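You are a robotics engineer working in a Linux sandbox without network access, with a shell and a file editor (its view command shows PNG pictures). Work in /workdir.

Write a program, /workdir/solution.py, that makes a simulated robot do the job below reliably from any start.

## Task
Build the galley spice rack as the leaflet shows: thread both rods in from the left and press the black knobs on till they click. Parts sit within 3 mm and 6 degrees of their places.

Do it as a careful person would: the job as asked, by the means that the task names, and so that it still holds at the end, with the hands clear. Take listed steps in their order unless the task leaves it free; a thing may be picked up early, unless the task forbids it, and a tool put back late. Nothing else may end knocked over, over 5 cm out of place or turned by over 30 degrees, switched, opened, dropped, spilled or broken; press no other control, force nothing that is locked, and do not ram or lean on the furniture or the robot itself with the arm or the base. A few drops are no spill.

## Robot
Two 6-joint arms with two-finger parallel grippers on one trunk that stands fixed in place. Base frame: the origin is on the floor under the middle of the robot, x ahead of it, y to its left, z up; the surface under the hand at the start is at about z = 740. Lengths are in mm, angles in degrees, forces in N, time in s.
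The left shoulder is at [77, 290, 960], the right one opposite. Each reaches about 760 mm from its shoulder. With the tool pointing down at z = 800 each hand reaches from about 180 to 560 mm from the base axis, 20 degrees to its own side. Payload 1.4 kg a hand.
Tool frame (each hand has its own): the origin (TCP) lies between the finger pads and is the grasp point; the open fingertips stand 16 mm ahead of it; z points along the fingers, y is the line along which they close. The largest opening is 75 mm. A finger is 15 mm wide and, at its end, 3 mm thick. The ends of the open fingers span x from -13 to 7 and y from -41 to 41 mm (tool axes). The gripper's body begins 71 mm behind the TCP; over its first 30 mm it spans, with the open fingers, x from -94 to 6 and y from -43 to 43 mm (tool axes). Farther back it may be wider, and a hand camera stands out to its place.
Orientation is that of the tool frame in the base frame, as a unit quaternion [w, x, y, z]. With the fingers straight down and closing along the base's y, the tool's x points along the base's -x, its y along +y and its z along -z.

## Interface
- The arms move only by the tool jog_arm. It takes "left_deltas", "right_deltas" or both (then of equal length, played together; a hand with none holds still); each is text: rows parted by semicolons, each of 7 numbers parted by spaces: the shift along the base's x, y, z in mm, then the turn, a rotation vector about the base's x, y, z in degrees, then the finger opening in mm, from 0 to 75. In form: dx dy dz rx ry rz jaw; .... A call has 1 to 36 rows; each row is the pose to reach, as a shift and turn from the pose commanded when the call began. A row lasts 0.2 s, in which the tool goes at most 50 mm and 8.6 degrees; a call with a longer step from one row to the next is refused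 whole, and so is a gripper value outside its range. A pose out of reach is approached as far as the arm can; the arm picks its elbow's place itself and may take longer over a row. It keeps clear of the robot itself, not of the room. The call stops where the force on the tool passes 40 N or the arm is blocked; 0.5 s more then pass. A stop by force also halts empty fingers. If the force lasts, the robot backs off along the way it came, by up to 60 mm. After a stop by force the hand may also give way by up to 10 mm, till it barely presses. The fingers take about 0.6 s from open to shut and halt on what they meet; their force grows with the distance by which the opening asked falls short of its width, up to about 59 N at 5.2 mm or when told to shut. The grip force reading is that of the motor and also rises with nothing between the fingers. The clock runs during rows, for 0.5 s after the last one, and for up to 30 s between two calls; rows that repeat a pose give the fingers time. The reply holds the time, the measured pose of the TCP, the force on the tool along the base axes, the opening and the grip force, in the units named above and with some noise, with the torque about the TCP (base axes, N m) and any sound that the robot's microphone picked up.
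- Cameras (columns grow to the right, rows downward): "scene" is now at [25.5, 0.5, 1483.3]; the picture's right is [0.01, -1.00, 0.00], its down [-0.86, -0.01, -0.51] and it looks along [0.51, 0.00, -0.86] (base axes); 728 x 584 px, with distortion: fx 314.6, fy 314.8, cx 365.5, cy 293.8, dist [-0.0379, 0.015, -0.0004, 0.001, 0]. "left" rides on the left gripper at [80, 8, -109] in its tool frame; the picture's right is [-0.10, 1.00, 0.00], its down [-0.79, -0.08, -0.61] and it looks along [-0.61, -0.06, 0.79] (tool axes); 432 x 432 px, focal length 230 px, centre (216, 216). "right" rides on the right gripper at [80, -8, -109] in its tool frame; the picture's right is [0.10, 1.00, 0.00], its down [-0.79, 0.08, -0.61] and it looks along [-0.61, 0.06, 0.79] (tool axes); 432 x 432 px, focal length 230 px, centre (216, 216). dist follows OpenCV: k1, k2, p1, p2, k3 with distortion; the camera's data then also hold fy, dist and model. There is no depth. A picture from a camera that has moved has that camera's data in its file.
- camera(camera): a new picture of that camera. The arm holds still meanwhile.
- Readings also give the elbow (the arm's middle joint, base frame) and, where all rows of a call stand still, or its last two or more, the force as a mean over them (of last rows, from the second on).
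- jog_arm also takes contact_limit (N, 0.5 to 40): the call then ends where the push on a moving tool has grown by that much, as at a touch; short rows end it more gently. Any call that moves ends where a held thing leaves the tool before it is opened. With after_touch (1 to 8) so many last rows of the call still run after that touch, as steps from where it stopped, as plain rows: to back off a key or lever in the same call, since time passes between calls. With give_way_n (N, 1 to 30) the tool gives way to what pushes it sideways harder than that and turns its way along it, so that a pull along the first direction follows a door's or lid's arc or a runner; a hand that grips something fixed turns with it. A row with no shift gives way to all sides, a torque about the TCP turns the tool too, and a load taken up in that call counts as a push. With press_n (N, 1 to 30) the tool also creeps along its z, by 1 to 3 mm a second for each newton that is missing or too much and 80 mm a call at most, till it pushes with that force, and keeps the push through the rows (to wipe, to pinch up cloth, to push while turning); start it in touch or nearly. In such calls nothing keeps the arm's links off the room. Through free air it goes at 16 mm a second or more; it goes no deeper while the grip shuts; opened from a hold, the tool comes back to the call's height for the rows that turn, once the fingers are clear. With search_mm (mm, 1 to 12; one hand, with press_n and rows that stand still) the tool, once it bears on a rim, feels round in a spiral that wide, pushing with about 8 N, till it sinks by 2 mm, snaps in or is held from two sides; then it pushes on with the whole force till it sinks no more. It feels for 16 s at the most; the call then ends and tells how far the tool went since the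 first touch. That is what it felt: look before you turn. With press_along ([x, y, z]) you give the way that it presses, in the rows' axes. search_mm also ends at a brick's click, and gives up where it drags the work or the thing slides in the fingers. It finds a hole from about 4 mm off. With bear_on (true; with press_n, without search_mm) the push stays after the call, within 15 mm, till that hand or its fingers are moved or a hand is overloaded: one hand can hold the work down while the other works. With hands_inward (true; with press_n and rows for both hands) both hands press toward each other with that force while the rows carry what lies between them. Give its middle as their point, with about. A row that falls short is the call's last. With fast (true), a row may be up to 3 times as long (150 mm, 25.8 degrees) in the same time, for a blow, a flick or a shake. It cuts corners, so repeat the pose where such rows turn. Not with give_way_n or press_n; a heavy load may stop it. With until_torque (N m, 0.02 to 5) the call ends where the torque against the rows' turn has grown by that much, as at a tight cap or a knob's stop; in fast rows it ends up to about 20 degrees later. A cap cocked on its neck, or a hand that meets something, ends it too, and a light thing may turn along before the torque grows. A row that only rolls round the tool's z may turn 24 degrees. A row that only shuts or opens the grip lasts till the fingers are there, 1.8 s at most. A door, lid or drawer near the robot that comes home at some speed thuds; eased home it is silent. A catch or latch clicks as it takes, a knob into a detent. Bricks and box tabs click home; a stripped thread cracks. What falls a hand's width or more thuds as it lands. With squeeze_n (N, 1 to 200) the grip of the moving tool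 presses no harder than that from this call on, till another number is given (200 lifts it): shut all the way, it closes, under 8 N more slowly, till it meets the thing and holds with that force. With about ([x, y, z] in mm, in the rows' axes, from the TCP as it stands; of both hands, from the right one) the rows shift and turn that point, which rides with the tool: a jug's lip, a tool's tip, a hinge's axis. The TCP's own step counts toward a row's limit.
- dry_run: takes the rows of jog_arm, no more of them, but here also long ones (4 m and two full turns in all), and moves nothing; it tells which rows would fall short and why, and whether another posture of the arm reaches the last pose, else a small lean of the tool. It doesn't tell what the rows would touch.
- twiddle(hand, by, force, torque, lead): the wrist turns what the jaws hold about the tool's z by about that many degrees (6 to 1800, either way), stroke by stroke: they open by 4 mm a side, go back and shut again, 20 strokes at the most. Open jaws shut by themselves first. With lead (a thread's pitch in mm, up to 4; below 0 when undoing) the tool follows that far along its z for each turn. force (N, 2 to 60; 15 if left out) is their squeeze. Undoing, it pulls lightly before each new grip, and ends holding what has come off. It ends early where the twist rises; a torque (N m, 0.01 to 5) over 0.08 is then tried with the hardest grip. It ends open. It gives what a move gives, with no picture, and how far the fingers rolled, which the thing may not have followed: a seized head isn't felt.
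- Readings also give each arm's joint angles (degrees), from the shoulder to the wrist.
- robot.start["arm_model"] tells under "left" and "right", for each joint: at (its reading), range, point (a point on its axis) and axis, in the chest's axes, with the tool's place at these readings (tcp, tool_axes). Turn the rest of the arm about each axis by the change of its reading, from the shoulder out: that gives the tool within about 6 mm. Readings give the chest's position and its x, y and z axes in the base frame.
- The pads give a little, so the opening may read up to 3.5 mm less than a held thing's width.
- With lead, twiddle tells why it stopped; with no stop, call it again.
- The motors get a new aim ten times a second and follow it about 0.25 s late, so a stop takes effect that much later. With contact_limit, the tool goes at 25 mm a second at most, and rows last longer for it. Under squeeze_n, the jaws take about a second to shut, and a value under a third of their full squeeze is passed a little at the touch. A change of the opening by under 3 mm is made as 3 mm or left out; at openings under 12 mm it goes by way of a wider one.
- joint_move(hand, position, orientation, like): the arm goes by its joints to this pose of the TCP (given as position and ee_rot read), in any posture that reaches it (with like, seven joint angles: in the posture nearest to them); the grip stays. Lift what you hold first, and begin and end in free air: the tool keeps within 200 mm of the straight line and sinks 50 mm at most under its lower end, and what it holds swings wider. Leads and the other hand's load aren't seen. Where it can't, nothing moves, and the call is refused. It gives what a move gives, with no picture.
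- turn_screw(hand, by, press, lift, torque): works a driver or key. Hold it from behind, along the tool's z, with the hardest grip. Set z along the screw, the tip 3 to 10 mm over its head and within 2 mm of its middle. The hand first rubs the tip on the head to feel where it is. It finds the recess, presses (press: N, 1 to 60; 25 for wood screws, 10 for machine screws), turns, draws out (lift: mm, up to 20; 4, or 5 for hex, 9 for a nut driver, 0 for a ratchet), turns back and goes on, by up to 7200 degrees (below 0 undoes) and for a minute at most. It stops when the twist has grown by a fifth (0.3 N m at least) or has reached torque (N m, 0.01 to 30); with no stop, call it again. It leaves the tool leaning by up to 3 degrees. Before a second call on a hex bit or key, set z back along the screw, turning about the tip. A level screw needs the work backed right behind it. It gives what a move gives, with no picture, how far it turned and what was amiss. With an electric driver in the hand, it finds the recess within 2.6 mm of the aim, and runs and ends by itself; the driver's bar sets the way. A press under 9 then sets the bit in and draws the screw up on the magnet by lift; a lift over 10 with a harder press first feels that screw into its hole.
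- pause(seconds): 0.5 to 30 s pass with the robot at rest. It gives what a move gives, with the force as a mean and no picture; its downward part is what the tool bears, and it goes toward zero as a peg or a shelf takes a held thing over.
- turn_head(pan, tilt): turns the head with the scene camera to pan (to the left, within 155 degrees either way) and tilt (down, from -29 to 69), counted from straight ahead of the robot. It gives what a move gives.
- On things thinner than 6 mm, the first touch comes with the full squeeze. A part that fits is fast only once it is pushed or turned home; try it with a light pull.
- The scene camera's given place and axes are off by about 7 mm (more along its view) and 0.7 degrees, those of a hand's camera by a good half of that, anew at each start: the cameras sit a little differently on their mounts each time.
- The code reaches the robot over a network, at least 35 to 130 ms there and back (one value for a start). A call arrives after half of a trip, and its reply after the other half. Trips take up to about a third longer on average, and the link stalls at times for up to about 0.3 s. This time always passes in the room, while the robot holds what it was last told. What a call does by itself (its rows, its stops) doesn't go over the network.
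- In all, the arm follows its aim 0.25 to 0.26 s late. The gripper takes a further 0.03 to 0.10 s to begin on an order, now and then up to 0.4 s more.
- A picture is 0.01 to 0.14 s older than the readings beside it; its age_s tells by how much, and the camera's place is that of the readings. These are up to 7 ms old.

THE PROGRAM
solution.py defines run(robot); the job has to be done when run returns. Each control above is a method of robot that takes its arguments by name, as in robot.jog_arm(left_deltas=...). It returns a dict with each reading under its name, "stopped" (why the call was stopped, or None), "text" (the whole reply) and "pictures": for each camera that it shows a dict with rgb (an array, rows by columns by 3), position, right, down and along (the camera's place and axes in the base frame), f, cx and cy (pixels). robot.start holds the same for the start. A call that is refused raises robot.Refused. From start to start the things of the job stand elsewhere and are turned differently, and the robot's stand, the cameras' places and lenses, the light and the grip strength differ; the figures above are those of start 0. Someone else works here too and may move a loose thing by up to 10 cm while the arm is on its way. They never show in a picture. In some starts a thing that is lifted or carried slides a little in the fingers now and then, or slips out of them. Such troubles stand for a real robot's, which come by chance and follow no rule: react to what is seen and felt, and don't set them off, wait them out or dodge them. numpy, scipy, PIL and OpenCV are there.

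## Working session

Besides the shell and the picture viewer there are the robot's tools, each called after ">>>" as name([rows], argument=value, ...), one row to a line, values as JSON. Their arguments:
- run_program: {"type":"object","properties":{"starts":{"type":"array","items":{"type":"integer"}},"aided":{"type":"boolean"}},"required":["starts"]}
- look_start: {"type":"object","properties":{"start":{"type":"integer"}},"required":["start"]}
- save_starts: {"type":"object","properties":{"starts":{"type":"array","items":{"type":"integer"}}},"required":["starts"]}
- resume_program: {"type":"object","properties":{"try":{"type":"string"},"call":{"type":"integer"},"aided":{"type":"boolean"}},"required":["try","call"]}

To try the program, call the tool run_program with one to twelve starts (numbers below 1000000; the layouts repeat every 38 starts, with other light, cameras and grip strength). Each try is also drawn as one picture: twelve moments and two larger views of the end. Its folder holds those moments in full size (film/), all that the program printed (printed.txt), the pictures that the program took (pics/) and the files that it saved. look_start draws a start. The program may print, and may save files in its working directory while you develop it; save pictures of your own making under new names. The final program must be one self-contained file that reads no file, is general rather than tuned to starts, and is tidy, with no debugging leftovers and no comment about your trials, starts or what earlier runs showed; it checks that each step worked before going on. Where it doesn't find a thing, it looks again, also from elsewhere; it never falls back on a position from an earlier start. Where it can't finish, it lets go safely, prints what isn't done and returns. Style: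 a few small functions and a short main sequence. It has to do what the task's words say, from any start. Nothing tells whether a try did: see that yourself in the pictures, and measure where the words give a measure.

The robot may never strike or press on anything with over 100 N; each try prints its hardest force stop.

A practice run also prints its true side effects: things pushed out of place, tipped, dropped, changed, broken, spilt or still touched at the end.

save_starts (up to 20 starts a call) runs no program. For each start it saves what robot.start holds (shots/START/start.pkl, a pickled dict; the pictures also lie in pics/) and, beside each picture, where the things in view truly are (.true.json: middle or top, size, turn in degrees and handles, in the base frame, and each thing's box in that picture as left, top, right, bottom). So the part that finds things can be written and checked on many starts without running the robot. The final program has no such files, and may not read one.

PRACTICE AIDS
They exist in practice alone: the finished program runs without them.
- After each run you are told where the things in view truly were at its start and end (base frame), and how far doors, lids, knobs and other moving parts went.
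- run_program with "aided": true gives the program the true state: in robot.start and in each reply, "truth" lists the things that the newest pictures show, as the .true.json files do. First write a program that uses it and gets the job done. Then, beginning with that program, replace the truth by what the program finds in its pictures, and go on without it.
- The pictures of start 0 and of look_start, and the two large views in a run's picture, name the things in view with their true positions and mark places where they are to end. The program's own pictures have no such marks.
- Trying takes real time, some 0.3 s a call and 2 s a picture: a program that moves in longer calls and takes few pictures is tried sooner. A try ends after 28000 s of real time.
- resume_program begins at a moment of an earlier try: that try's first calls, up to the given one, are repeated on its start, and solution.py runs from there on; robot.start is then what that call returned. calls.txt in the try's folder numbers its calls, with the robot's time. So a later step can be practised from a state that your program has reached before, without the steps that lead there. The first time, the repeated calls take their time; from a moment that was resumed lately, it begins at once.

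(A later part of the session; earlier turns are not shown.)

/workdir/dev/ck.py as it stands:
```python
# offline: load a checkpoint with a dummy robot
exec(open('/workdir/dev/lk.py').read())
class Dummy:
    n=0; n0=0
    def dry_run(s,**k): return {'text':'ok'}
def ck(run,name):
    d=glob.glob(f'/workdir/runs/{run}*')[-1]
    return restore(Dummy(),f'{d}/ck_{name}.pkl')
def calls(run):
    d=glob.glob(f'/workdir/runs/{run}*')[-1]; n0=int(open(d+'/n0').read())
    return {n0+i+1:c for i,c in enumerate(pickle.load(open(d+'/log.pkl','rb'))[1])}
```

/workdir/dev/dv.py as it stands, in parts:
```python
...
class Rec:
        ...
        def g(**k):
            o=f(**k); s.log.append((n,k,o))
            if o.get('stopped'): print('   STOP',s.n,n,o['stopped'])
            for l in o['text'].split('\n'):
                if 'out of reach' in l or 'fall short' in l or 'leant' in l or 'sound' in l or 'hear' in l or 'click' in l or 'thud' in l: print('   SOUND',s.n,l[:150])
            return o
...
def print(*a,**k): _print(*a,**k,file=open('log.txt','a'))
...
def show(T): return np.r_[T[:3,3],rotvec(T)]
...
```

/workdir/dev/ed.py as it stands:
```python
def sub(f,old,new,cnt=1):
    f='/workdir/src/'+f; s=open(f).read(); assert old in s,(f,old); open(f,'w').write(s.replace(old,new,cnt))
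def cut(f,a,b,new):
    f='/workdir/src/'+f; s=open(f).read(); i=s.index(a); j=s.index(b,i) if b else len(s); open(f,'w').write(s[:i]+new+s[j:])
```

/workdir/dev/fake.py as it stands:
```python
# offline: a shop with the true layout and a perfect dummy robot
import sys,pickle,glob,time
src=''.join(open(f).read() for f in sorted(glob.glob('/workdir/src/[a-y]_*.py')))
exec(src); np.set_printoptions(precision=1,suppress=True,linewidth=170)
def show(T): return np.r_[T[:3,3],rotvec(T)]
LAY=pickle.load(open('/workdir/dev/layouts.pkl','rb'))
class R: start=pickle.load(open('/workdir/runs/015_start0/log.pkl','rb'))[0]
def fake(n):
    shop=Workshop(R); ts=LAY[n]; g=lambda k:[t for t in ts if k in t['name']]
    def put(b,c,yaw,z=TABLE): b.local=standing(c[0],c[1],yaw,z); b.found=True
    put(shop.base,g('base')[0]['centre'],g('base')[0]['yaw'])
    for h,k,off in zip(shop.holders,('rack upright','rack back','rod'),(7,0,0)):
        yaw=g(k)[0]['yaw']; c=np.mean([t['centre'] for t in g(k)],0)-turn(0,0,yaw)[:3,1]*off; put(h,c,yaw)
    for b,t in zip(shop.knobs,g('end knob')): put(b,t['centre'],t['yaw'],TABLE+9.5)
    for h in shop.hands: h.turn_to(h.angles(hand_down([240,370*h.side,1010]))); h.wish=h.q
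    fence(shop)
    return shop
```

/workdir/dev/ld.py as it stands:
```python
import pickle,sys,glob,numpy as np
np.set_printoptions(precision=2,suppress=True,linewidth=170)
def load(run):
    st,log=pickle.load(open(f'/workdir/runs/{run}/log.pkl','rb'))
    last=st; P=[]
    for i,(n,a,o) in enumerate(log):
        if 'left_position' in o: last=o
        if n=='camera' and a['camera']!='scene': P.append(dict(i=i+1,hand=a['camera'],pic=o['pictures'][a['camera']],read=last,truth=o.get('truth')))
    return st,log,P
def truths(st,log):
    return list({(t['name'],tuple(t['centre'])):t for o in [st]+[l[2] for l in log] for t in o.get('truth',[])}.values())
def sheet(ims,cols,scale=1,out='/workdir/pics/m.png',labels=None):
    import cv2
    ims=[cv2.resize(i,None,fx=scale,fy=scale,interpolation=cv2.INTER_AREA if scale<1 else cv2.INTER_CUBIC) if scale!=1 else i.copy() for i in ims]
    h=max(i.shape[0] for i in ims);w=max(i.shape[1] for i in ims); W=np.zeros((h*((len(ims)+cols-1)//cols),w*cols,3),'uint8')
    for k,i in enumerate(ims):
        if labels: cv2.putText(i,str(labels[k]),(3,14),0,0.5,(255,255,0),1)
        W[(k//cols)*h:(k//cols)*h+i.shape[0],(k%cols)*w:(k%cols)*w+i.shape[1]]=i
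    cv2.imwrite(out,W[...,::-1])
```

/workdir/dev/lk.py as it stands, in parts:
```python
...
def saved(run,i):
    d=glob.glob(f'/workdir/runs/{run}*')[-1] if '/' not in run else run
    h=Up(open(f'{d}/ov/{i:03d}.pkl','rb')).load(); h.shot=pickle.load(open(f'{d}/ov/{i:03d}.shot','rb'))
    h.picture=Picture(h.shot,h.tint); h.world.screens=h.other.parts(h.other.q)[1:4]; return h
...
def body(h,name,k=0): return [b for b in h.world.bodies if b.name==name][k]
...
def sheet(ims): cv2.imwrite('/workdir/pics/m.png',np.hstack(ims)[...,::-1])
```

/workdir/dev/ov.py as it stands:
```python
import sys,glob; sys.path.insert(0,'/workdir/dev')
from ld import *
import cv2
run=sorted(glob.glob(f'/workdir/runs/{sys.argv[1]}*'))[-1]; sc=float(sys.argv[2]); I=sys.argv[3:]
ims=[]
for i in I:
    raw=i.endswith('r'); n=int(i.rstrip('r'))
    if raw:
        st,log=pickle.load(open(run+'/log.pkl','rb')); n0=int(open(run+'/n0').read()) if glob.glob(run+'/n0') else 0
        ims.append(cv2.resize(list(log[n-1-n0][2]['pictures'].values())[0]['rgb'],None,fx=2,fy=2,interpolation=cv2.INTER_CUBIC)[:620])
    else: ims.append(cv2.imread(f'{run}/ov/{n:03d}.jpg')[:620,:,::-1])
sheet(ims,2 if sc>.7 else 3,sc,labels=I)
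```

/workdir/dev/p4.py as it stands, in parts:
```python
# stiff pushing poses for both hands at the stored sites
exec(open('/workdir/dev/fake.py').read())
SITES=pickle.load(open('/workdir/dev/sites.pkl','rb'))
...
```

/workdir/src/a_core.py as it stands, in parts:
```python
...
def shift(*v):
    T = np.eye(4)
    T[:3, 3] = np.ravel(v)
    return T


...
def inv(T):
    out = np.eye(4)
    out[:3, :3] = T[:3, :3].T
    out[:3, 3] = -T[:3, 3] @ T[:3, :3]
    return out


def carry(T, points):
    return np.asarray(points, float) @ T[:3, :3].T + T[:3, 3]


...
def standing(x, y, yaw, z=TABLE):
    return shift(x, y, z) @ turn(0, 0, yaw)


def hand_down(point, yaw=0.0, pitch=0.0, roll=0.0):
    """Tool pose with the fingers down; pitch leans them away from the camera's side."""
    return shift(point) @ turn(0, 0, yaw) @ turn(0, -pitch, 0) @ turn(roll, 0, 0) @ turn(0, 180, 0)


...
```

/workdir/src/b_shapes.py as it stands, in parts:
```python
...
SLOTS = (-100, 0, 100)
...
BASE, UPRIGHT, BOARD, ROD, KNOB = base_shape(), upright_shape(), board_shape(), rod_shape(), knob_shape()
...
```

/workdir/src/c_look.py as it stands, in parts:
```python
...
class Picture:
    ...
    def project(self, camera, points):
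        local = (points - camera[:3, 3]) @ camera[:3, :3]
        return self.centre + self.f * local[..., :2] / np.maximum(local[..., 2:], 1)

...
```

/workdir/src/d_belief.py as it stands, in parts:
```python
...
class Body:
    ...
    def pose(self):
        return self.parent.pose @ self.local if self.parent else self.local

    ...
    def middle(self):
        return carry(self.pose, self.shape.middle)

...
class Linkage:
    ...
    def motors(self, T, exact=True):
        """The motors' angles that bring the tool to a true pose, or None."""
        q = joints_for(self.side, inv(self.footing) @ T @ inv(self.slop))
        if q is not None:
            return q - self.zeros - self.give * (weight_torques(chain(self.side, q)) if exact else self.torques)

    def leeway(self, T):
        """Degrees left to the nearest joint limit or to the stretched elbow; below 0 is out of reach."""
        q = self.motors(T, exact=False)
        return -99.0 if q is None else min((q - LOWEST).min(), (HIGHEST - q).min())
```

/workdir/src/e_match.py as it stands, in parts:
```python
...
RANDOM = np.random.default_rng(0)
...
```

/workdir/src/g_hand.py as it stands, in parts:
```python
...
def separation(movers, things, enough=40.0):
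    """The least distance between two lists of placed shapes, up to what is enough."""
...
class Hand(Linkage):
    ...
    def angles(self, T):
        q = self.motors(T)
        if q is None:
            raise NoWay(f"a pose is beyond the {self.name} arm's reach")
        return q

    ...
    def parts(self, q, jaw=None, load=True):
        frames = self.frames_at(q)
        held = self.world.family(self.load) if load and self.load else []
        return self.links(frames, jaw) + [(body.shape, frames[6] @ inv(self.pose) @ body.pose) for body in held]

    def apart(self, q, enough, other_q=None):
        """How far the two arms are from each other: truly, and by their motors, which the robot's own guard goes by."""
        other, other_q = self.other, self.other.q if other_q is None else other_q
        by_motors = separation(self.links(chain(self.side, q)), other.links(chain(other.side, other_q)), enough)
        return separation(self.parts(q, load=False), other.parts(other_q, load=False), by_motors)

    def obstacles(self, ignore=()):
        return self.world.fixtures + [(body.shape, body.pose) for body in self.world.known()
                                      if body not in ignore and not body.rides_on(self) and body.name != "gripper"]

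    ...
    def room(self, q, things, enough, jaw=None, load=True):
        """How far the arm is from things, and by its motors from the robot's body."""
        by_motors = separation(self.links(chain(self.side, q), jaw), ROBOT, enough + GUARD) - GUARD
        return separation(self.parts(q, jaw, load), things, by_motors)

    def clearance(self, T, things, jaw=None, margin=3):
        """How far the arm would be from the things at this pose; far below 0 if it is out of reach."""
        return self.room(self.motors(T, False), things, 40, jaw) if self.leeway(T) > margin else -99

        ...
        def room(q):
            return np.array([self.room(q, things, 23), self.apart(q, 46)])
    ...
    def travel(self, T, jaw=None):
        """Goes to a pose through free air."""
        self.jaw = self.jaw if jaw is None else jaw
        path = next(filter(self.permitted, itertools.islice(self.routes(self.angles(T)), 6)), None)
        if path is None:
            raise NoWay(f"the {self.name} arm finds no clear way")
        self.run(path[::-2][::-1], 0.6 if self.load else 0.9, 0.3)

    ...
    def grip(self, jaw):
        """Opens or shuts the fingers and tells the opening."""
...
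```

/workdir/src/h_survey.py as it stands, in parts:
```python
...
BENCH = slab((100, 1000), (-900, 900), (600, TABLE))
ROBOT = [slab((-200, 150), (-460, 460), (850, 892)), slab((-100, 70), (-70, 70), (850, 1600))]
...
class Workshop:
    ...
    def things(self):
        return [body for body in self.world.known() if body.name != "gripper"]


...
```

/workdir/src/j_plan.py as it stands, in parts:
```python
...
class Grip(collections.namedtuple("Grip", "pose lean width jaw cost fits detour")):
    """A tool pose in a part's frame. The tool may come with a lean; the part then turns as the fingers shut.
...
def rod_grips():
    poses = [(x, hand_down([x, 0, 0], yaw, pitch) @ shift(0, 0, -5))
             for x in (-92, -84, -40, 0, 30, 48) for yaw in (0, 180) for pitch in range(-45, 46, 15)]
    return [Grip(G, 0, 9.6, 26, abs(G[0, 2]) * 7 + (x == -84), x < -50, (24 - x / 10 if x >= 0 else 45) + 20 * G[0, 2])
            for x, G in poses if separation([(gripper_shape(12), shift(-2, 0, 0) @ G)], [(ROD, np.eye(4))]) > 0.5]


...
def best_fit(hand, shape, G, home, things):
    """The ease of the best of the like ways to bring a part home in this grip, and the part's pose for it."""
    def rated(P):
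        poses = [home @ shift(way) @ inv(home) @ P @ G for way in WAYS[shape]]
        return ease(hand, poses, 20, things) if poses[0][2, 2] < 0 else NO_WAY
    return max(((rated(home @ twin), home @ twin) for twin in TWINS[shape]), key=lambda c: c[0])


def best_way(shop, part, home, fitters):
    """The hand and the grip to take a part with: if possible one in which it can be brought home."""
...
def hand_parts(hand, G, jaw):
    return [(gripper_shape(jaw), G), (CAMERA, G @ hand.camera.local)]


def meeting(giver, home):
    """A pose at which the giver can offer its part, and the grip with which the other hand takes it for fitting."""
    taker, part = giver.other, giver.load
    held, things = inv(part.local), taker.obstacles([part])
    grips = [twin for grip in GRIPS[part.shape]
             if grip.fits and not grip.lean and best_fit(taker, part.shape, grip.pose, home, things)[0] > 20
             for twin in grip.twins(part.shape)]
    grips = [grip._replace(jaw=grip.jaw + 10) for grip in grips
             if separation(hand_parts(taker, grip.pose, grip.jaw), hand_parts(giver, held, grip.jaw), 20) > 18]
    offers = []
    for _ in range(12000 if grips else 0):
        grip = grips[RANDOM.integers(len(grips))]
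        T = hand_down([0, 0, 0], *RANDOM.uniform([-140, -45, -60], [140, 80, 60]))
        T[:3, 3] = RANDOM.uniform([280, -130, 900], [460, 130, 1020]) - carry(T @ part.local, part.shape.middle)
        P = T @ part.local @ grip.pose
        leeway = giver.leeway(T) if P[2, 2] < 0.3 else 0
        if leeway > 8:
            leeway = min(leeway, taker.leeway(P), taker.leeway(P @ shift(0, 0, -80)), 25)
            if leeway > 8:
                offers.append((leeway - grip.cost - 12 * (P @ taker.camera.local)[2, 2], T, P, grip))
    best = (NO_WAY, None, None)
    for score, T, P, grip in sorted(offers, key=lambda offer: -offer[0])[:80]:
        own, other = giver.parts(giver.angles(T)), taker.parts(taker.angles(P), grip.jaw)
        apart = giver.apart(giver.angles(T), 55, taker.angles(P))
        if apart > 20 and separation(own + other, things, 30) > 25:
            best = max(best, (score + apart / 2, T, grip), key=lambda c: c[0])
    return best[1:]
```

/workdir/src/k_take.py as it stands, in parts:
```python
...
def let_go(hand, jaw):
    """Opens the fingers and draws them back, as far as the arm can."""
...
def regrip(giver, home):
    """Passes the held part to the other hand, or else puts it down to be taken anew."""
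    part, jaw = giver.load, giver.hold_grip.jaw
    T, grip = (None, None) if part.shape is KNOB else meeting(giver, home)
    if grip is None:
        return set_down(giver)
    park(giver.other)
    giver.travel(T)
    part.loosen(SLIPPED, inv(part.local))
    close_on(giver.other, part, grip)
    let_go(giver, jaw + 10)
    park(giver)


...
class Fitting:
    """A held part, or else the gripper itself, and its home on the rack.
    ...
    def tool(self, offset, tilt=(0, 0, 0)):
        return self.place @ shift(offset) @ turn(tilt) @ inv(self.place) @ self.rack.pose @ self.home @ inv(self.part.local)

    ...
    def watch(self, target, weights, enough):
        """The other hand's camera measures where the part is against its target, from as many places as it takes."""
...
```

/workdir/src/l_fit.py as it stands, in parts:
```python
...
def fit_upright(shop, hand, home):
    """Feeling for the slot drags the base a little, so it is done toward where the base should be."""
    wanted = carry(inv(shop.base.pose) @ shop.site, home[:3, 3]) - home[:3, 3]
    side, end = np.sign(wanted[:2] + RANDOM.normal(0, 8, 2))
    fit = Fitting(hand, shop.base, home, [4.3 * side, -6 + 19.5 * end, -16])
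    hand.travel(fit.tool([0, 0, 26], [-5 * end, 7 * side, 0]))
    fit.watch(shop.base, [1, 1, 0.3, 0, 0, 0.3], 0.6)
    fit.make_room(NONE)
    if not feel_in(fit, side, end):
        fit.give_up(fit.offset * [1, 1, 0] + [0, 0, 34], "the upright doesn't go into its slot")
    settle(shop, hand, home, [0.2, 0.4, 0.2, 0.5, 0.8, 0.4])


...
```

```bash
cd /workdir; python3 - <<'E'
exec(open('dev/ed.py').read())
sub('j_plan.py','for x in (-92, -84, -40, 0, 30, 48) for yaw','for x in (-92, -86, -40, 0, 30, 48, 90) for yaw')
sub('j_plan.py','Grip(G, 0, 9.6, 26, abs(G[0, 2]) * 7 + (x == -84), x < -50, (24 - x / 10 if x >= 0 else 45) + 20 * G[0, 2])','Grip(G, 0, 9.6, 20, abs(G[0, 2]) * 7 + (x == -86), x < -50, (20 + abs(x - 40) / 10 if x >= 0 else 45) + 20 * G[0, 2])')
sub('j_plan.py','grip._replace(jaw=grip.jaw + 10)','grip._replace(jaw=36)')
sub('j_plan.py','hand_parts(taker, grip.pose, grip.jaw), hand_parts(giver, held, grip.jaw)','hand_parts(taker, grip.pose, 36), hand_parts(giver, held, 36)')
sub('k_take.py','''    part, jaw = giver.load, giver.hold_grip.jaw
''','''    part = giver.load
''')
sub('k_take.py','let_go(giver, jaw + 10)','let_go(giver, grip.jaw)')
E
cat > dev/p5.py <<'E'
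exec(open('/workdir/dev/fake.py').read())
def built(n):
    shop=fake(n); shop.base.local=standing(280,{4:-60,26:-60,6:-100,15:-100,35:-100}.get(n,0),-90)
    for u,x in zip(shop.uprights,SLOTS): u.put(shift(x,0,18),np.zeros(6),shop.base)
    shop.board.put(shift(0,28,18),np.zeros(6),shop.base); return shop
for n in map(int,sys.argv[1:]):
    shop=built(n); out=[]; rods=list(shop.rods)
    for z in (46,78):
        home=shop.base.pose@shift(4,-28,z)
        (sc,hand,g),part=max(((best_way(shop,p,home,[shop.left]),p) for p in rods),key=lambda c:c[0][0]); rods.remove(part)
        T=part.pose@g.pose; s=f'{hand.name[0]} {sc:.0f} x={g.pose[0,3]:.0f} p={np.degrees(np.arcsin(g.pose[0,2])):.0f} lean={np.degrees(np.arccos(-T[2,2])):.0f} lee={hand.leeway(T):.0f} room={hand.room(hand.motors(T),hand.obstacles(),9,g.jaw):.1f}'
        part.put(inv(g.pose),np.zeros(6),hand); hand.load=part
        if hand is shop.right or best_fit(hand,ROD,g.pose,home,hand.obstacles())[0]<0 or not g.fits:
            T,gg=meeting(hand,home); s+=' NO MEETING' if T is None else f' apart={hand.apart(hand.angles(T),60,hand.other.angles(T@part.local@gg.pose)):.0f}'
        hand.load=None; part.put(shift(4,-28,z),np.zeros(6),shop.base); out.append(s)
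    print(n,' | '.join(out),flush=True)
E
(python3 dev/p5.py $(seq 0 2 37) > /tmp/o1 & python3 dev/p5.py $(seq 1 2 37) > /tmp/o2; wait); sort -n /tmp/o1 /tmp/o2
```

```text
0 l 23 x=-94 p=30 lean=41 lee=21 room=3.4 | l 23 x=-94 p=30 lean=41 lee=35 room=3.4
1 l 22 x=-94 p=30 lean=64 lee=42 room=3.5 | l 23 x=-94 p=30 lean=64 lee=21 room=2.6
2 r 20 x=34 p=-45 lean=47 lee=37 room=5.2 apart=38 | r 13 x=34 p=-45 lean=52 lee=39 room=1.6 apart=42
3 r 14 x=32 p=-30 lean=41 lee=27 room=3.4 apart=42 | r 12 x=32 p=-30 lean=52 lee=27 room=2.0 apart=40
4 l 24 x=-94 p=30 lean=64 lee=47 room=2.8 | l 14 x=-94 p=30 lean=52 lee=12 room=2.8
5 r 15 x=31 p=-15 lean=21 lee=27 room=5.2 apart=60 | r 8 x=31 p=-15 lean=33 lee=33 room=1.5 apart=47
6 l 23 x=-94 p=30 lean=64 lee=20 room=3.5 | r 15 x=52 p=-45 lean=45 lee=42 room=2.4 apart=57
7 l 22 x=-94 p=30 lean=64 lee=47 room=3.5 | l 22 x=-94 p=30 lean=52 lee=33 room=2.8
8 l 22 x=-94 p=30 lean=64 lee=46 room=3.5 | r 13 x=34 p=-45 lean=52 lee=30 room=1.6 apart=45
9 l 22 x=-94 p=30 lean=41 lee=26 room=3.4 | l 22 x=-94 p=30 lean=41 lee=46 room=3.4
10 l 26 x=-86 p=-0 lean=60 lee=22 room=3.4 | r 15 x=52 p=-45 lean=45 lee=28 room=2.4 apart=60
11 l 23 x=-94 p=30 lean=64 lee=46 room=3.5 | l 23 x=-94 p=30 lean=52 lee=25 room=2.8
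12 l 23 x=-94 p=30 lean=64 lee=44 room=3.5 | l 22 x=-94 p=30 lean=64 lee=28 room=2.6
13 l 26 x=-86 p=-0 lean=60 lee=23 room=3.4 | l 22 x=-86 p=-0 lean=60 lee=23 room=3.4
14 l 24 x=-86 p=-0 lean=60 lee=19 room=3.4 | l 23 x=-94 p=30 lean=64 lee=28 room=2.6
15 l 26 x=-94 p=30 lean=64 lee=49 room=3.5 | l 24 x=-94 p=30 lean=52 lee=24 room=2.8
16 l 22 x=-94 p=30 lean=41 lee=39 room=3.4 | l 22 x=-94 p=30 lean=52 lee=39 room=2.8
17 r 15 x=2 p=-30 lean=33 lee=33 room=5.1 apart=56 | r 7 x=90 p=0 lean=30 lee=49 room=5.1 apart=43
18 l 21 x=-94 p=30 lean=64 lee=21 room=3.5 | r 11 x=32 p=-30 lean=52 lee=24 room=2.0 apart=40
19 l 25 x=-86 p=-0 lean=60 lee=19 room=3.4 | l 22 x=-86 p=-0 lean=60 lee=20 room=3.4
20 l 22 x=-94 p=30 lean=41 lee=26 room=3.4 | l 23 x=-94 p=30 lean=41 lee=46 room=3.4
21 l 22 x=-94 p=30 lean=52 lee=23 room=2.8 | r 14 x=34 p=-45 lean=52 lee=42 room=1.6 apart=49
22 l 27 x=-86 p=-0 lean=45 lee=23 room=3.4 | l 22 x=-94 p=30 lean=64 lee=21 room=2.6
23 l 23 x=-94 p=30 lean=33 lee=45 room=4.5 | l 22 x=-94 p=30 lean=33 lee=25 room=4.5
24 l 22 x=-94 p=30 lean=64 lee=44 room=3.5 | l 16 x=-86 p=-0 lean=60 lee=11 room=3.4
25 l 22 x=-94 p=30 lean=64 lee=25 room=3.5 | r 11 x=32 p=-30 lean=52 lee=25 room=2.0 apart=40
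26 l 27 x=-94 p=30 lean=33 lee=24 room=4.5 | l 25 x=-94 p=30 lean=41 lee=27 room=3.4
27 l 23 x=-94 p=30 lean=64 lee=36 room=3.5 | r 13 x=34 p=-45 lean=52 lee=28 room=1.6 apart=45
28 r 12 x=31 p=-15 lean=21 lee=21 room=5.2 apart=58 | r 8 x=31 p=-15 lean=33 lee=27 room=1.5 apart=60
29 l 23 x=-94 p=30 lean=41 lee=26 room=3.4 | l 22 x=-94 p=30 lean=64 lee=41 room=3.5
30 l 23 x=-94 p=30 lean=41 lee=30 room=3.4 | l 23 x=-94 p=30 lean=33 lee=25 room=4.5
31 l 22 x=-94 p=30 lean=64 lee=49 room=3.5 | l 22 x=-94 p=30 lean=52 lee=24 room=2.8
32 r 15 x=2 p=-30 lean=33 lee=40 room=5.1 apart=59 | r 8 x=91 p=-15 lean=33 lee=40 room=3.9 apart=60
33 l 22 x=-94 p=30 lean=64 lee=44 room=3.5 | l 22 x=-94 p=30 lean=64 lee=37 room=2.6
34 r 14 x=31 p=-15 lean=21 lee=27 room=5.2 apart=49 | r 8 x=31 p=-15 lean=33 lee=32 room=1.5 apart=47
35 l 19 x=-94 p=30 lean=64 lee=19 room=1.7 | r 11 x=32 p=-30 lean=52 lee=25 room=2.0 apart=57
36 l 23 x=-94 p=30 lean=33 lee=23 room=4.5 | l 22 x=-94 p=30 lean=41 lee=27 room=3.4
37 l 22 x=-94 p=30 lean=41 lee=25 room=3.4 | l 23 x=-94 p=30 lean=52 lee=25 room=2.8
```

```bash
cd /workdir; python3 - <<'E'
exec(open('dev/ed.py').read())
sub('j_plan.py','hand_down([x, 0, 0], yaw, pitch) @ shift(0, 0, -5))','hand_down([x, 0, 0], yaw, pitch) @ shift(0, 0, -8))')
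cut('l_fit.py','''    wanted = carry(inv(shop.base.pose) @ shop.site''','''    fit.watch(shop.base, [1, 1, 0.3''','''    wanted = carry(inv(shop.base.pose) @ shop.site, home[:3, 3]) - home[:3, 3] + RANDOM.normal(0, 8, 3)
    for side, end in sorted(itertools.product((-1, 1), repeat=2), key=lambda way: -wanted[:2] @ way):
        fit = Fitting(hand, shop.base, home, [4.3 * side, -6 + 19.5 * end, -16])
        hover = fit.tool([0, 0, 26], [-5 * end, 7 * side, 0])
        if hand.clearance(hover, ROBOT, margin=9) > 0:
            break
    hand.travel(hover)
''')
E
cut -c1-420 runs/065_start4/log.txt | tail -n +7
```

```text
== 0 at call 79 t=172.9 cpu=20
[slide 26 25 right [-111.2   -2.    21. ] [385.78 -53.23 740.03  -0.03  -0.01 102.46] [280. -60. 744.  -0.  -0. -90.]]
!! 1 set an upright @84: the base is not where it was
== 1x0 at call 84 t=183.8 cpu=26
    search base[((0.77), (0.83), 126), ((0.7), (0.76), 127), ((0.77), (0.83), 126), ((0.7), (0.76), 127)]
[slide 23 21 right [-111.2   -2.    21. ] [327.51 -94.11 740.01   0.01  -0.   105.26] [290. -60. 744.  -0.  -0. -90.]]
[slide 3 3 left [-111.2    -9.86   22.04] [ 309.54  -79.28  740.01   -0.      0.   -105.04] [290. -60. 744.   0.   0. -90.]]
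[take upright right 9.22 [   0.     -6.     72.   -127.28  127.28    0.  ]]
[doubt 0.8]
[doubt 0.52] [at [ 1.2 -0.5 13.8] [5.1 7.1 0.4]] [at [ 2.9 -3.6 11.8] [ 3.9  3.3 -0.2]] [at [ 4.2 -7.3  9.9] [ 3.   3.  -0.5]] [at [ 6.4 -7.1 -0.1] [ 0.1 -0.  -0.8]]
[seated [-0.1   0.79  0.23 -0.08  0.02  0.27]]
== 1 at call 170 t=372.5 cpu=54
[take upright left 32.65 [   0.     -6.     72.   -127.28  127.28    0.  ]]
[doubt 0.98]
[doubt 0.55] [at [ 0.7 -2.5 15.8] [-5.2 -7.2 -0.5]] [at [-1.9  0.9 10.6] [-4.1 -3.1 -0.2]] [at [-1.   0.7 -0.4] [-0.1  0.1 -0.1]]
[seated [-0.26  1.01  0.06  0.03 -0.09  0.26]]
== 2 at call 201 t=433.9 cpu=60
[take upright left 32.95 [   0.     -6.     72.   -127.28  127.28    0.  ]]
[doubt 0.92]
[doubt 0.56] [at [ 2.2  0.5 12.5] [5.  6.6 0.2]] [at [ 1.7 -0.2  8.8] [4.3 3.4 0.2]] [at [ 0.8 -0.4 -0.3] [0.1 0.2 0.2]]
[seated [-0.15  0.58 -0.26 -0.04  0.11 -0.04]]
== 3 at call 227 t=490.4 cpu=67
[take back board left 29.1 [-40.   0.  74.   0. 150.   0.]]
[doubt 1.5]
[doubt 0.45] [at [-0.3  0.8 78. ] [ 0.1 -0.   0.2]] [at [ 0.7  1.3 33.5] [ 0.1 -0.   0.1]] [at [0.2 1.6 0.5] [-0.1  0.1  0.2]]
[seated [ 0.16  0.37 -0.05  0.03 -0.22  0.12]]
== 4 at call 264 t=572.8 cpu=73
[take rod right 19.19 [  33.54   -0.92    3.42 -153.31   -8.36   63.5 ]]
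[regrip -1000.0]
[doubt 10.43]
[doubt 2.82]
[doubt 1.99]
[doubt 1.53]
[at [-213.8    0.8   -0.8] [ 0.1 -0.4  0. ]]
[advance [-212.5    0.     0.7] [-213.61    1.08   -0.77]] [at [-202.7    0.2    0.4] [ 0.4 -0.   0.1]]
[advance [-200.5    0.     0.7] [-202.83    0.31    0.51]] [at [-129.4    0.6    0.9] [ 0.4 -0.   0.3]]
[advance [-128.     0.     0.7] [-129.58    0.48    0.46]] [at [-113.1    0.5    1.3] [-0.1  0.  -0.2]]
[advance [-112.5    0.     0.7] [-113.14    0.34    1.15]] [at [-102.7   -0.8    0.5] [-0.1 -0.2 -0. ]]
[advance [-100.5    0.     0.7] [-102.72   -0.47    0.58]] [at [-76.7   0.2   1.8] [-0.3 -0.  -0.4]]
[advance [-76.    0.    0.4] [-76.77  -0.18   1.5 ]]
== 5 at call 339 t=739.5 cpu=94
[presser 3.63 [-126.98  -28.68   46.68  -50.72  108.77  -43.85]]
[at [0.7 1.3 1.5] [ 0.  -0.2 -0.6]]
[rod at [-0.9   1.42  2.17] [  4.81 -27.21  45.31]] [at [-22.6   0.9  -0.2] [-0.2 -0.2 -0.2]]
== 6 at call 349 t=765.7 cpu=97
[take rod right 0.07 [  50.5    -0.      4.33 -173.87    0.     46.59]]
[poise 8 [ -5.3  -0.4 -10.6]]
!! 7 thread a rod @369: the rod is not where it was
== 7x0 at call 369 t=807.3 cpu=100
    search rod rest[((0.68), (0.75), 95), ((0.63), (0.7), 94), ((0.68), (0.75), 95), ((0.63), (0.7), 94)]
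[take rod right 19.83 [ 33.54   0.92   3.42 153.31  -8.36 -63.5 ]]
[poise 8 [ 0.9 -0.7 -0.3]] [regrip -1000.0]
[doubt 10.42]
[doubt 1.77]
[at [-213.3   -1.9    1.1] [-0.7 -0.1  0.1]]
[advance [-212.5    0.     0.7] [-213.16   -1.74    1.1 ]] [at [-200.9    1.3    0.9] [ 0.  -0.2 -0.1]]
[advance [-200.5    0.     0.7] [-201.03    1.51    0.8 ]] [at [-129.9    0.2   -0.8] [0.3 0.3 0.4]]
[advance [-128.     0.     0.7] [-129.74   -0.17   -0.8 ]] [at [-113.5   -0.3    1.2] [-0.1 -0.1 -0.3]]
[advance [-112.5    0.     0.7] [-113.52   -0.53    1.14]] [at [-100.4    0.9    0.9] [-0.  -0.2 -0.1]]
[advance [-100.5    0.     0.7] [-100.1     0.37    0.94]] [at [-75.8  -0.1   0.1] [-0.4 -0.3 -0. ]]
[advance [-76.    0.    0.4] [-75.85  -0.22   0.11]]
== 7 at call 464 t=993.6 cpu=120
[presser 2.74 [-127.    -26.16   78.83 -139.3    37.33  -80.43]]
[at [ 0.8 -0.4 -0.1] [-0.1  0.1 -0.3]]
[rod at [-1.53  1.43  0.2 ] [  4.81 -27.79  76.88]] [at [-23.1  -0.7  -0.5] [-0.4  0.4 -0.3]]
== 8 at call 474 t=1020.9 cpu=123
[take knob right 23.51 [ -4.84   0.    10.81 175.73  -0.    38.96]]
[doubt 2.62]
[doubt 1.73]
[doubt 1.29] [presser 3.46 [-126.9   -27.14   48.1   -57.44  110.34  -58.43]]
[at [ 0.1  0.1 -0.3] [ 0.2 -0.2 -0.2]]
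[at [5.7 1.  0.7] [ 0.1 -0.3 -0.2]]
   SOUND 525 heard: snap
[press 5 [ 0.7  2.2 -0.8] [2.3 1.6 1.1]] [press 8 [ 1.   0.9 -1. ] [0.7 2.2 0.7]] [press 11 [ 1.3  1.2 -1.4] [0.1 1.6 0.7]] [press 14 [ 1.4  1.5 -3. ] [-0.9  1.9  0.6]] [press 17 [ 2.2  1.9 -3. ] [-1.8  2.3  0.6]] [press 20 [ 2.7  2.1 -3. ] [-2.5  2.2  0.5]] [press 23 [ 3.   2.7 -3.5] [-3.2  1.9  0.7]] [press 0 [ 0.1 -0.  -3.9] [ 0.   0.7 -0.7]] [at [-23.1  -0.3  -3.1] [ 0.2  0.  -0.2]]
== 9 at call 531 t=1133.4 cpu=136
[take knob right 20.05 [ -3.43   0.    13.07 178.46  -0.    23.49]]
[poise 8 [5.3 0.9 1.1]]
[doubt 1.43]
[doubt 0.99] [presser 2.69 [-126.57  -23.25   79.09 -138.9    50.56  -84.04]]
[at [-0.4  0.9 -0.7] [-0.1 -0.1  0.2]]
[at [ 5.8  0.4 -0.3] [0.  0.  0.1]]
   SOUND 586 heard: snap
[press 5 [2.  2.4 0.2] [ 4.7 -0.6  2.7]] [press 8 [ 2.7  3.4 -3.4] [ 3.2 -0.7  1.6]] [press 11 [ 2.7  2.9 -3.6] [ 1.9 -1.   1.5]] [press 14 [ 2.6  2.4 -3.5] [ 1.2 -1.2  0.7]] [press 17 [ 2.6  2.5 -3.8] [ 0.3 -1.4  1.2]] [press 20 [ 2.6  2.7 -4.5] [-0.3 -0.8  0.4]] [press 23 [ 2.3  3.6 -6.2] [-1.5 -0.7  1.2]] [press 26 [ 2.3  3.7 -6.1] [-2.2 -0.5  1.3]] [press 29 [ 2.4  3.7 -6.1] [-3.8 -0.5  1.4]] [press 0 [ 2.2  2.6 
== 10 at call 592 t=1254.0 cpu=146
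  T [('base', [284, -74, 749]), ('ight', [281, 25, 793]), ('ight', [285, -74, 792]), ('ight', [289, -174, 793]), ('oard', [313, -73, 801]), (' rod', [257, -78, 785]), (' rod', [257, -78, 817]), ('knob', [261, -190, 817]), ('knob', [261, -191, 785])]
```

```bash
cd /workdir; ls runs/065_start4/ov/*.jpg | sed 's/.*\///;s/.jpg//' | tr '\n' ' ' | cut -c200-420; cat > /tmp/a.py <<'E'
exec(open('/workdir/dev/ck.py').read())
C=calls('065_start4')
for i in range(350,382):
    n,k,o=C[i]
    if n=='camera': print(i,n,k,[(t['name'][-4:],np.round(t['centre']),round(t['yaw'])) for t in o['truth'] if 'rod' in t['name'] or 'rest' in t['name']])
    elif n=='jog_arm': print(i,list(k),o['right_position'],o['right_wrist_force'],o['right_gripper_width'],o['stopped'])
E
python3 /tmp/a.py
```

```text
 234 247 250 264 269 271 284 286 301 304 307 310 313 319 326 328 331 334 336 342 348 354 356 374 377 381 384 387 392 394 412 414 427 430 433 439 445 447 453 459 461 467 473 479 481 488 491 494 497 505 509 515 517 518 528 
351 ['left_deltas'] [221.2, -177.3, 952.5] [0.9, 1.6, 0.7] 74.9 None
353 ['right_deltas'] [591.1, -313.1, 813.1] [-13.1, 2.8, 0.2] 25.7 None
354 camera {'camera': 'right'} [(' rod', array([261., -69., 785.]), 179), (' rod', array([ 597., -238.,  761.]), -5), ('rest', array([ 574., -233.,  751.]), -95)]
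355 ['right_deltas'] [590.0, -308.7, 790.1] [-16.4, 2.3, 0.4] 25.7 None
356 camera {'camera': 'right'} [(' rod', array([261., -69., 785.]), 179), (' rod', array([ 597., -238.,  761.]), -5), ('rest', array([ 574., -233.,  751.]), -95)]
357 ['right_deltas'] [587.8, -304.2, 779.4] [9.6, -6.4, 10.6] 25.7 None
358 ['right_deltas'] [597.4, -287.4, 779.0] [-7.9, -2.0, 10.6] 25.7 None
359 ['right_deltas'] [597.8, -288.6, 778.4] [8.4, -3.8, 13.5] 26.1 None
360 ['right_deltas'] [597.8, -288.4, 777.4] [3.6, -5.6, 16.3] 26.1 None
361 ['right_deltas'] [597.6, -288.5, 777.0] [-0.6, -3.3, 16.7] 26.1 None
362 ['right_deltas'] [597.9, -288.4, 776.1] [-0.6, -4.9, 19.2] 26.1 None
363 ['right_deltas'] [597.6, -288.5, 778.7] [7.7, -4.3, 13.9] 26.1 None
364 ['right_deltas'] [598.1, -288.2, 776.4] [-12.5, -1.0, 17.0] 26.1 None
365 ['right_deltas'] [597.9, -288.6, 777.8] [7.7, -3.8, 15.2] 25.7 None
366 ['right_deltas'] [598.6, -288.7, 775.1] [-9.5, -0.7, 22.3] 26.1 None
367 ['right_deltas'] [598.6, -288.6, 775.1] [-8.7, -1.2, 21.7] 26.1 None
368 ['right_deltas'] [598.5, -291.1, 778.8] [10.3, -0.9, 11.4] 25.7 None
369 ['right_deltas'] [598.6, -290.8, 776.7] [-4.6, 0.1, 16.5] 26.1 None
371 ['left_deltas'] [598.7, -290.7, 776.7] [-4.1, 0.4, 16.3] 26.1 None
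373 ['right_deltas'] [488.9, -211.9, 877.7] [9.7, 3.6, 1.4] 25.7 None
374 camera {'camera': 'right'} [(' rod', array([261., -69., 785.]), 179), (' rod', array([ 571., -190.,  761.]), 145), ('rest', array([ 544., -186.,  751.]), -125)]
376 ['right_deltas'] [478.1, -213.7, 899.9] [9.0, 4.4, -0.6] 25.7 None
377 camera {'camera': 'right'} [(' rod', array([261., -69., 785.]), 179), (' rod', array([ 571., -190.,  761.]), 145), ('rest', array([ 544., -186.,  751.]), -125)]
379 ['right_deltas'] [459.5, -255.7, 931.6] [-8.8, 2.5, -2.8] 25.7 None
380 ['right_deltas'] [496.3, -298.9, 962.4] [-5.3, 3.4, -3.0] 25.7 None
381 camera {'camera': 'right'} [(' rod', array([261., -69., 785.]), 179), (' rod', array([ 571., -190.,  761.]), 145), ('rest', array([ 544., -186.,  751.]), -125)]
```

```bash
cd /workdir; python3 dev/ov.py 065_start4 0.8 354 356 2>&1 | tail -1; cat > /tmp/a.py <<'E'
exec(open('/workdir/dev/ck.py').read())
h=saved('065_start4',356); h.look=None
rest=body(h,'rod rest'); rods=[b for b in h.world.bodies if b.name=='rod']
print(show(rest.pose),[show(r.local) for r in rods],show(inv(rest.pose)@h.pose))
shop=ck('065_start4','7x0'); h=shop.right;rest=shop.holders[2]
print(show(rest.pose),[show(r.local) for r in shop.rods],show(inv(rest.pose)@h.pose), h.q, h.wish, h.clearance(h.pose,[(rest.shape,rest.pose)]),h.clearance(h.pose,[BENCH]), [ (round(separation([p],h.obstacles())),) for p in h.parts(h.q)])
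print([(b.name,b.middle.round()) for b in shop.things() if separation(h.parts(h.q),[(b.shape,b.pose)])<15])
E
python3 /tmp/a.py
```

```text
[ 569.2  -232.9   739.96    0.02    0.    -95.24] [array([  4.  , -27.21,  45.2 ,   0.  ,   0.  ,   0.  ]), array([ 2.63, 23.89, 20.77, -0.  , -0.04, -0.04])] [ 71.78  22.9   48.97 173.65  -0.4  -45.76]
[ 569.59 -232.71  739.96    0.02   -0.    -95.19] [array([  4.  , -27.21,  45.2 ,   0.  ,   0.  ,   0.  ]), array([ 2.69, 23.87, 20.77, -0.  , -0.03, -0.04])] [  54.39   30.41   34.89 -173.46   -1.27   47.09] [ -3.96  72.93 -54.28  67.94  30.44 -88.32] [ -4.78  72.41 -56.83  71.33  30.29 -88.31] 7.164587900258532 17.501327623317707 [(1,), (30,), (2,), (40,)]
[('rod rest', array([ 570., -233.,  751.])), ('rod', array([ 593., -238.,  761.]))]
```

View /workdir/pics/m.png

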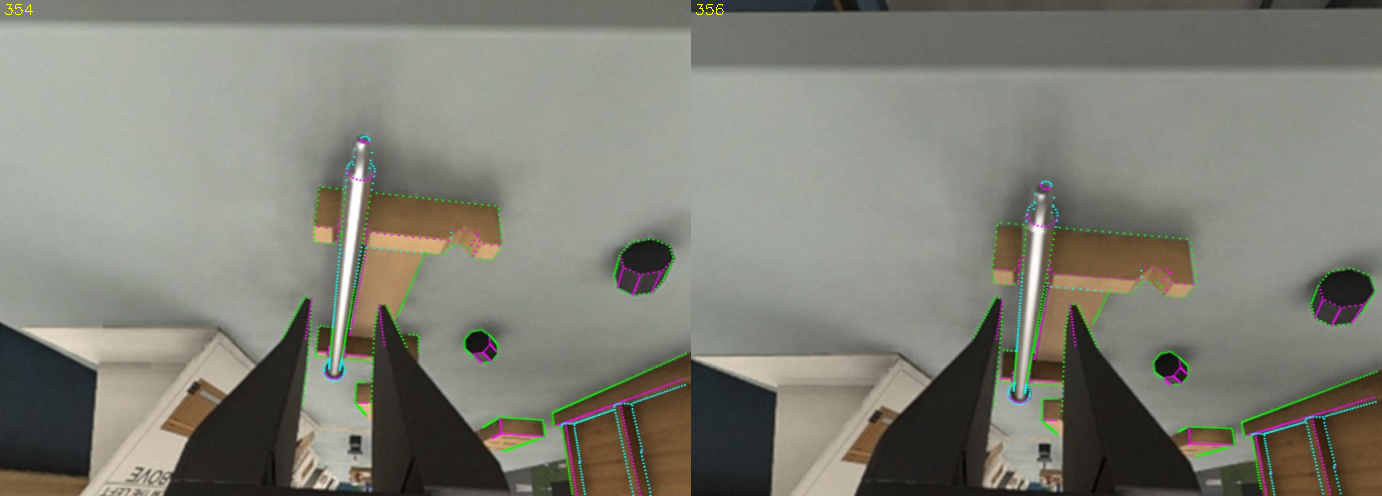

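```bash
cd /workdir; cat > /tmp/a.py <<'E'
exec(open('/workdir/dev/ck.py').read())
ims=[]
for run,i in (('065_start4',356),('065_start4',307),('065_start4',310),('065_start4',433)):
    h=saved(run,i); rods=[b for b in h.world.bodies if b.name=='rod']
    r=min(rods,key=lambda r:np.linalg.norm(carry(r.pose,[105,0,0])-h.camera.pose[:3,3]))
    uv=h.picture.project(h.camera.pose,carry(r.pose,[100,0,0])).astype(int); print(np.linalg.norm(carry(r.pose,[105,0,0])-h.camera.pose[:3,3]))
    u,v=np.clip(uv,25,406); ims.append(cv2.resize(h.shot['rgb'][v-25:v+25,u-25:u+25],None,fx=7,fy=7,interpolation=cv2.INTER_CUBIC))
sheet(ims)
E
python3 /tmp/a.py
```

```text
118.69549660672757
298.24381123951235
251.85670923361752
235.8581262408971
```

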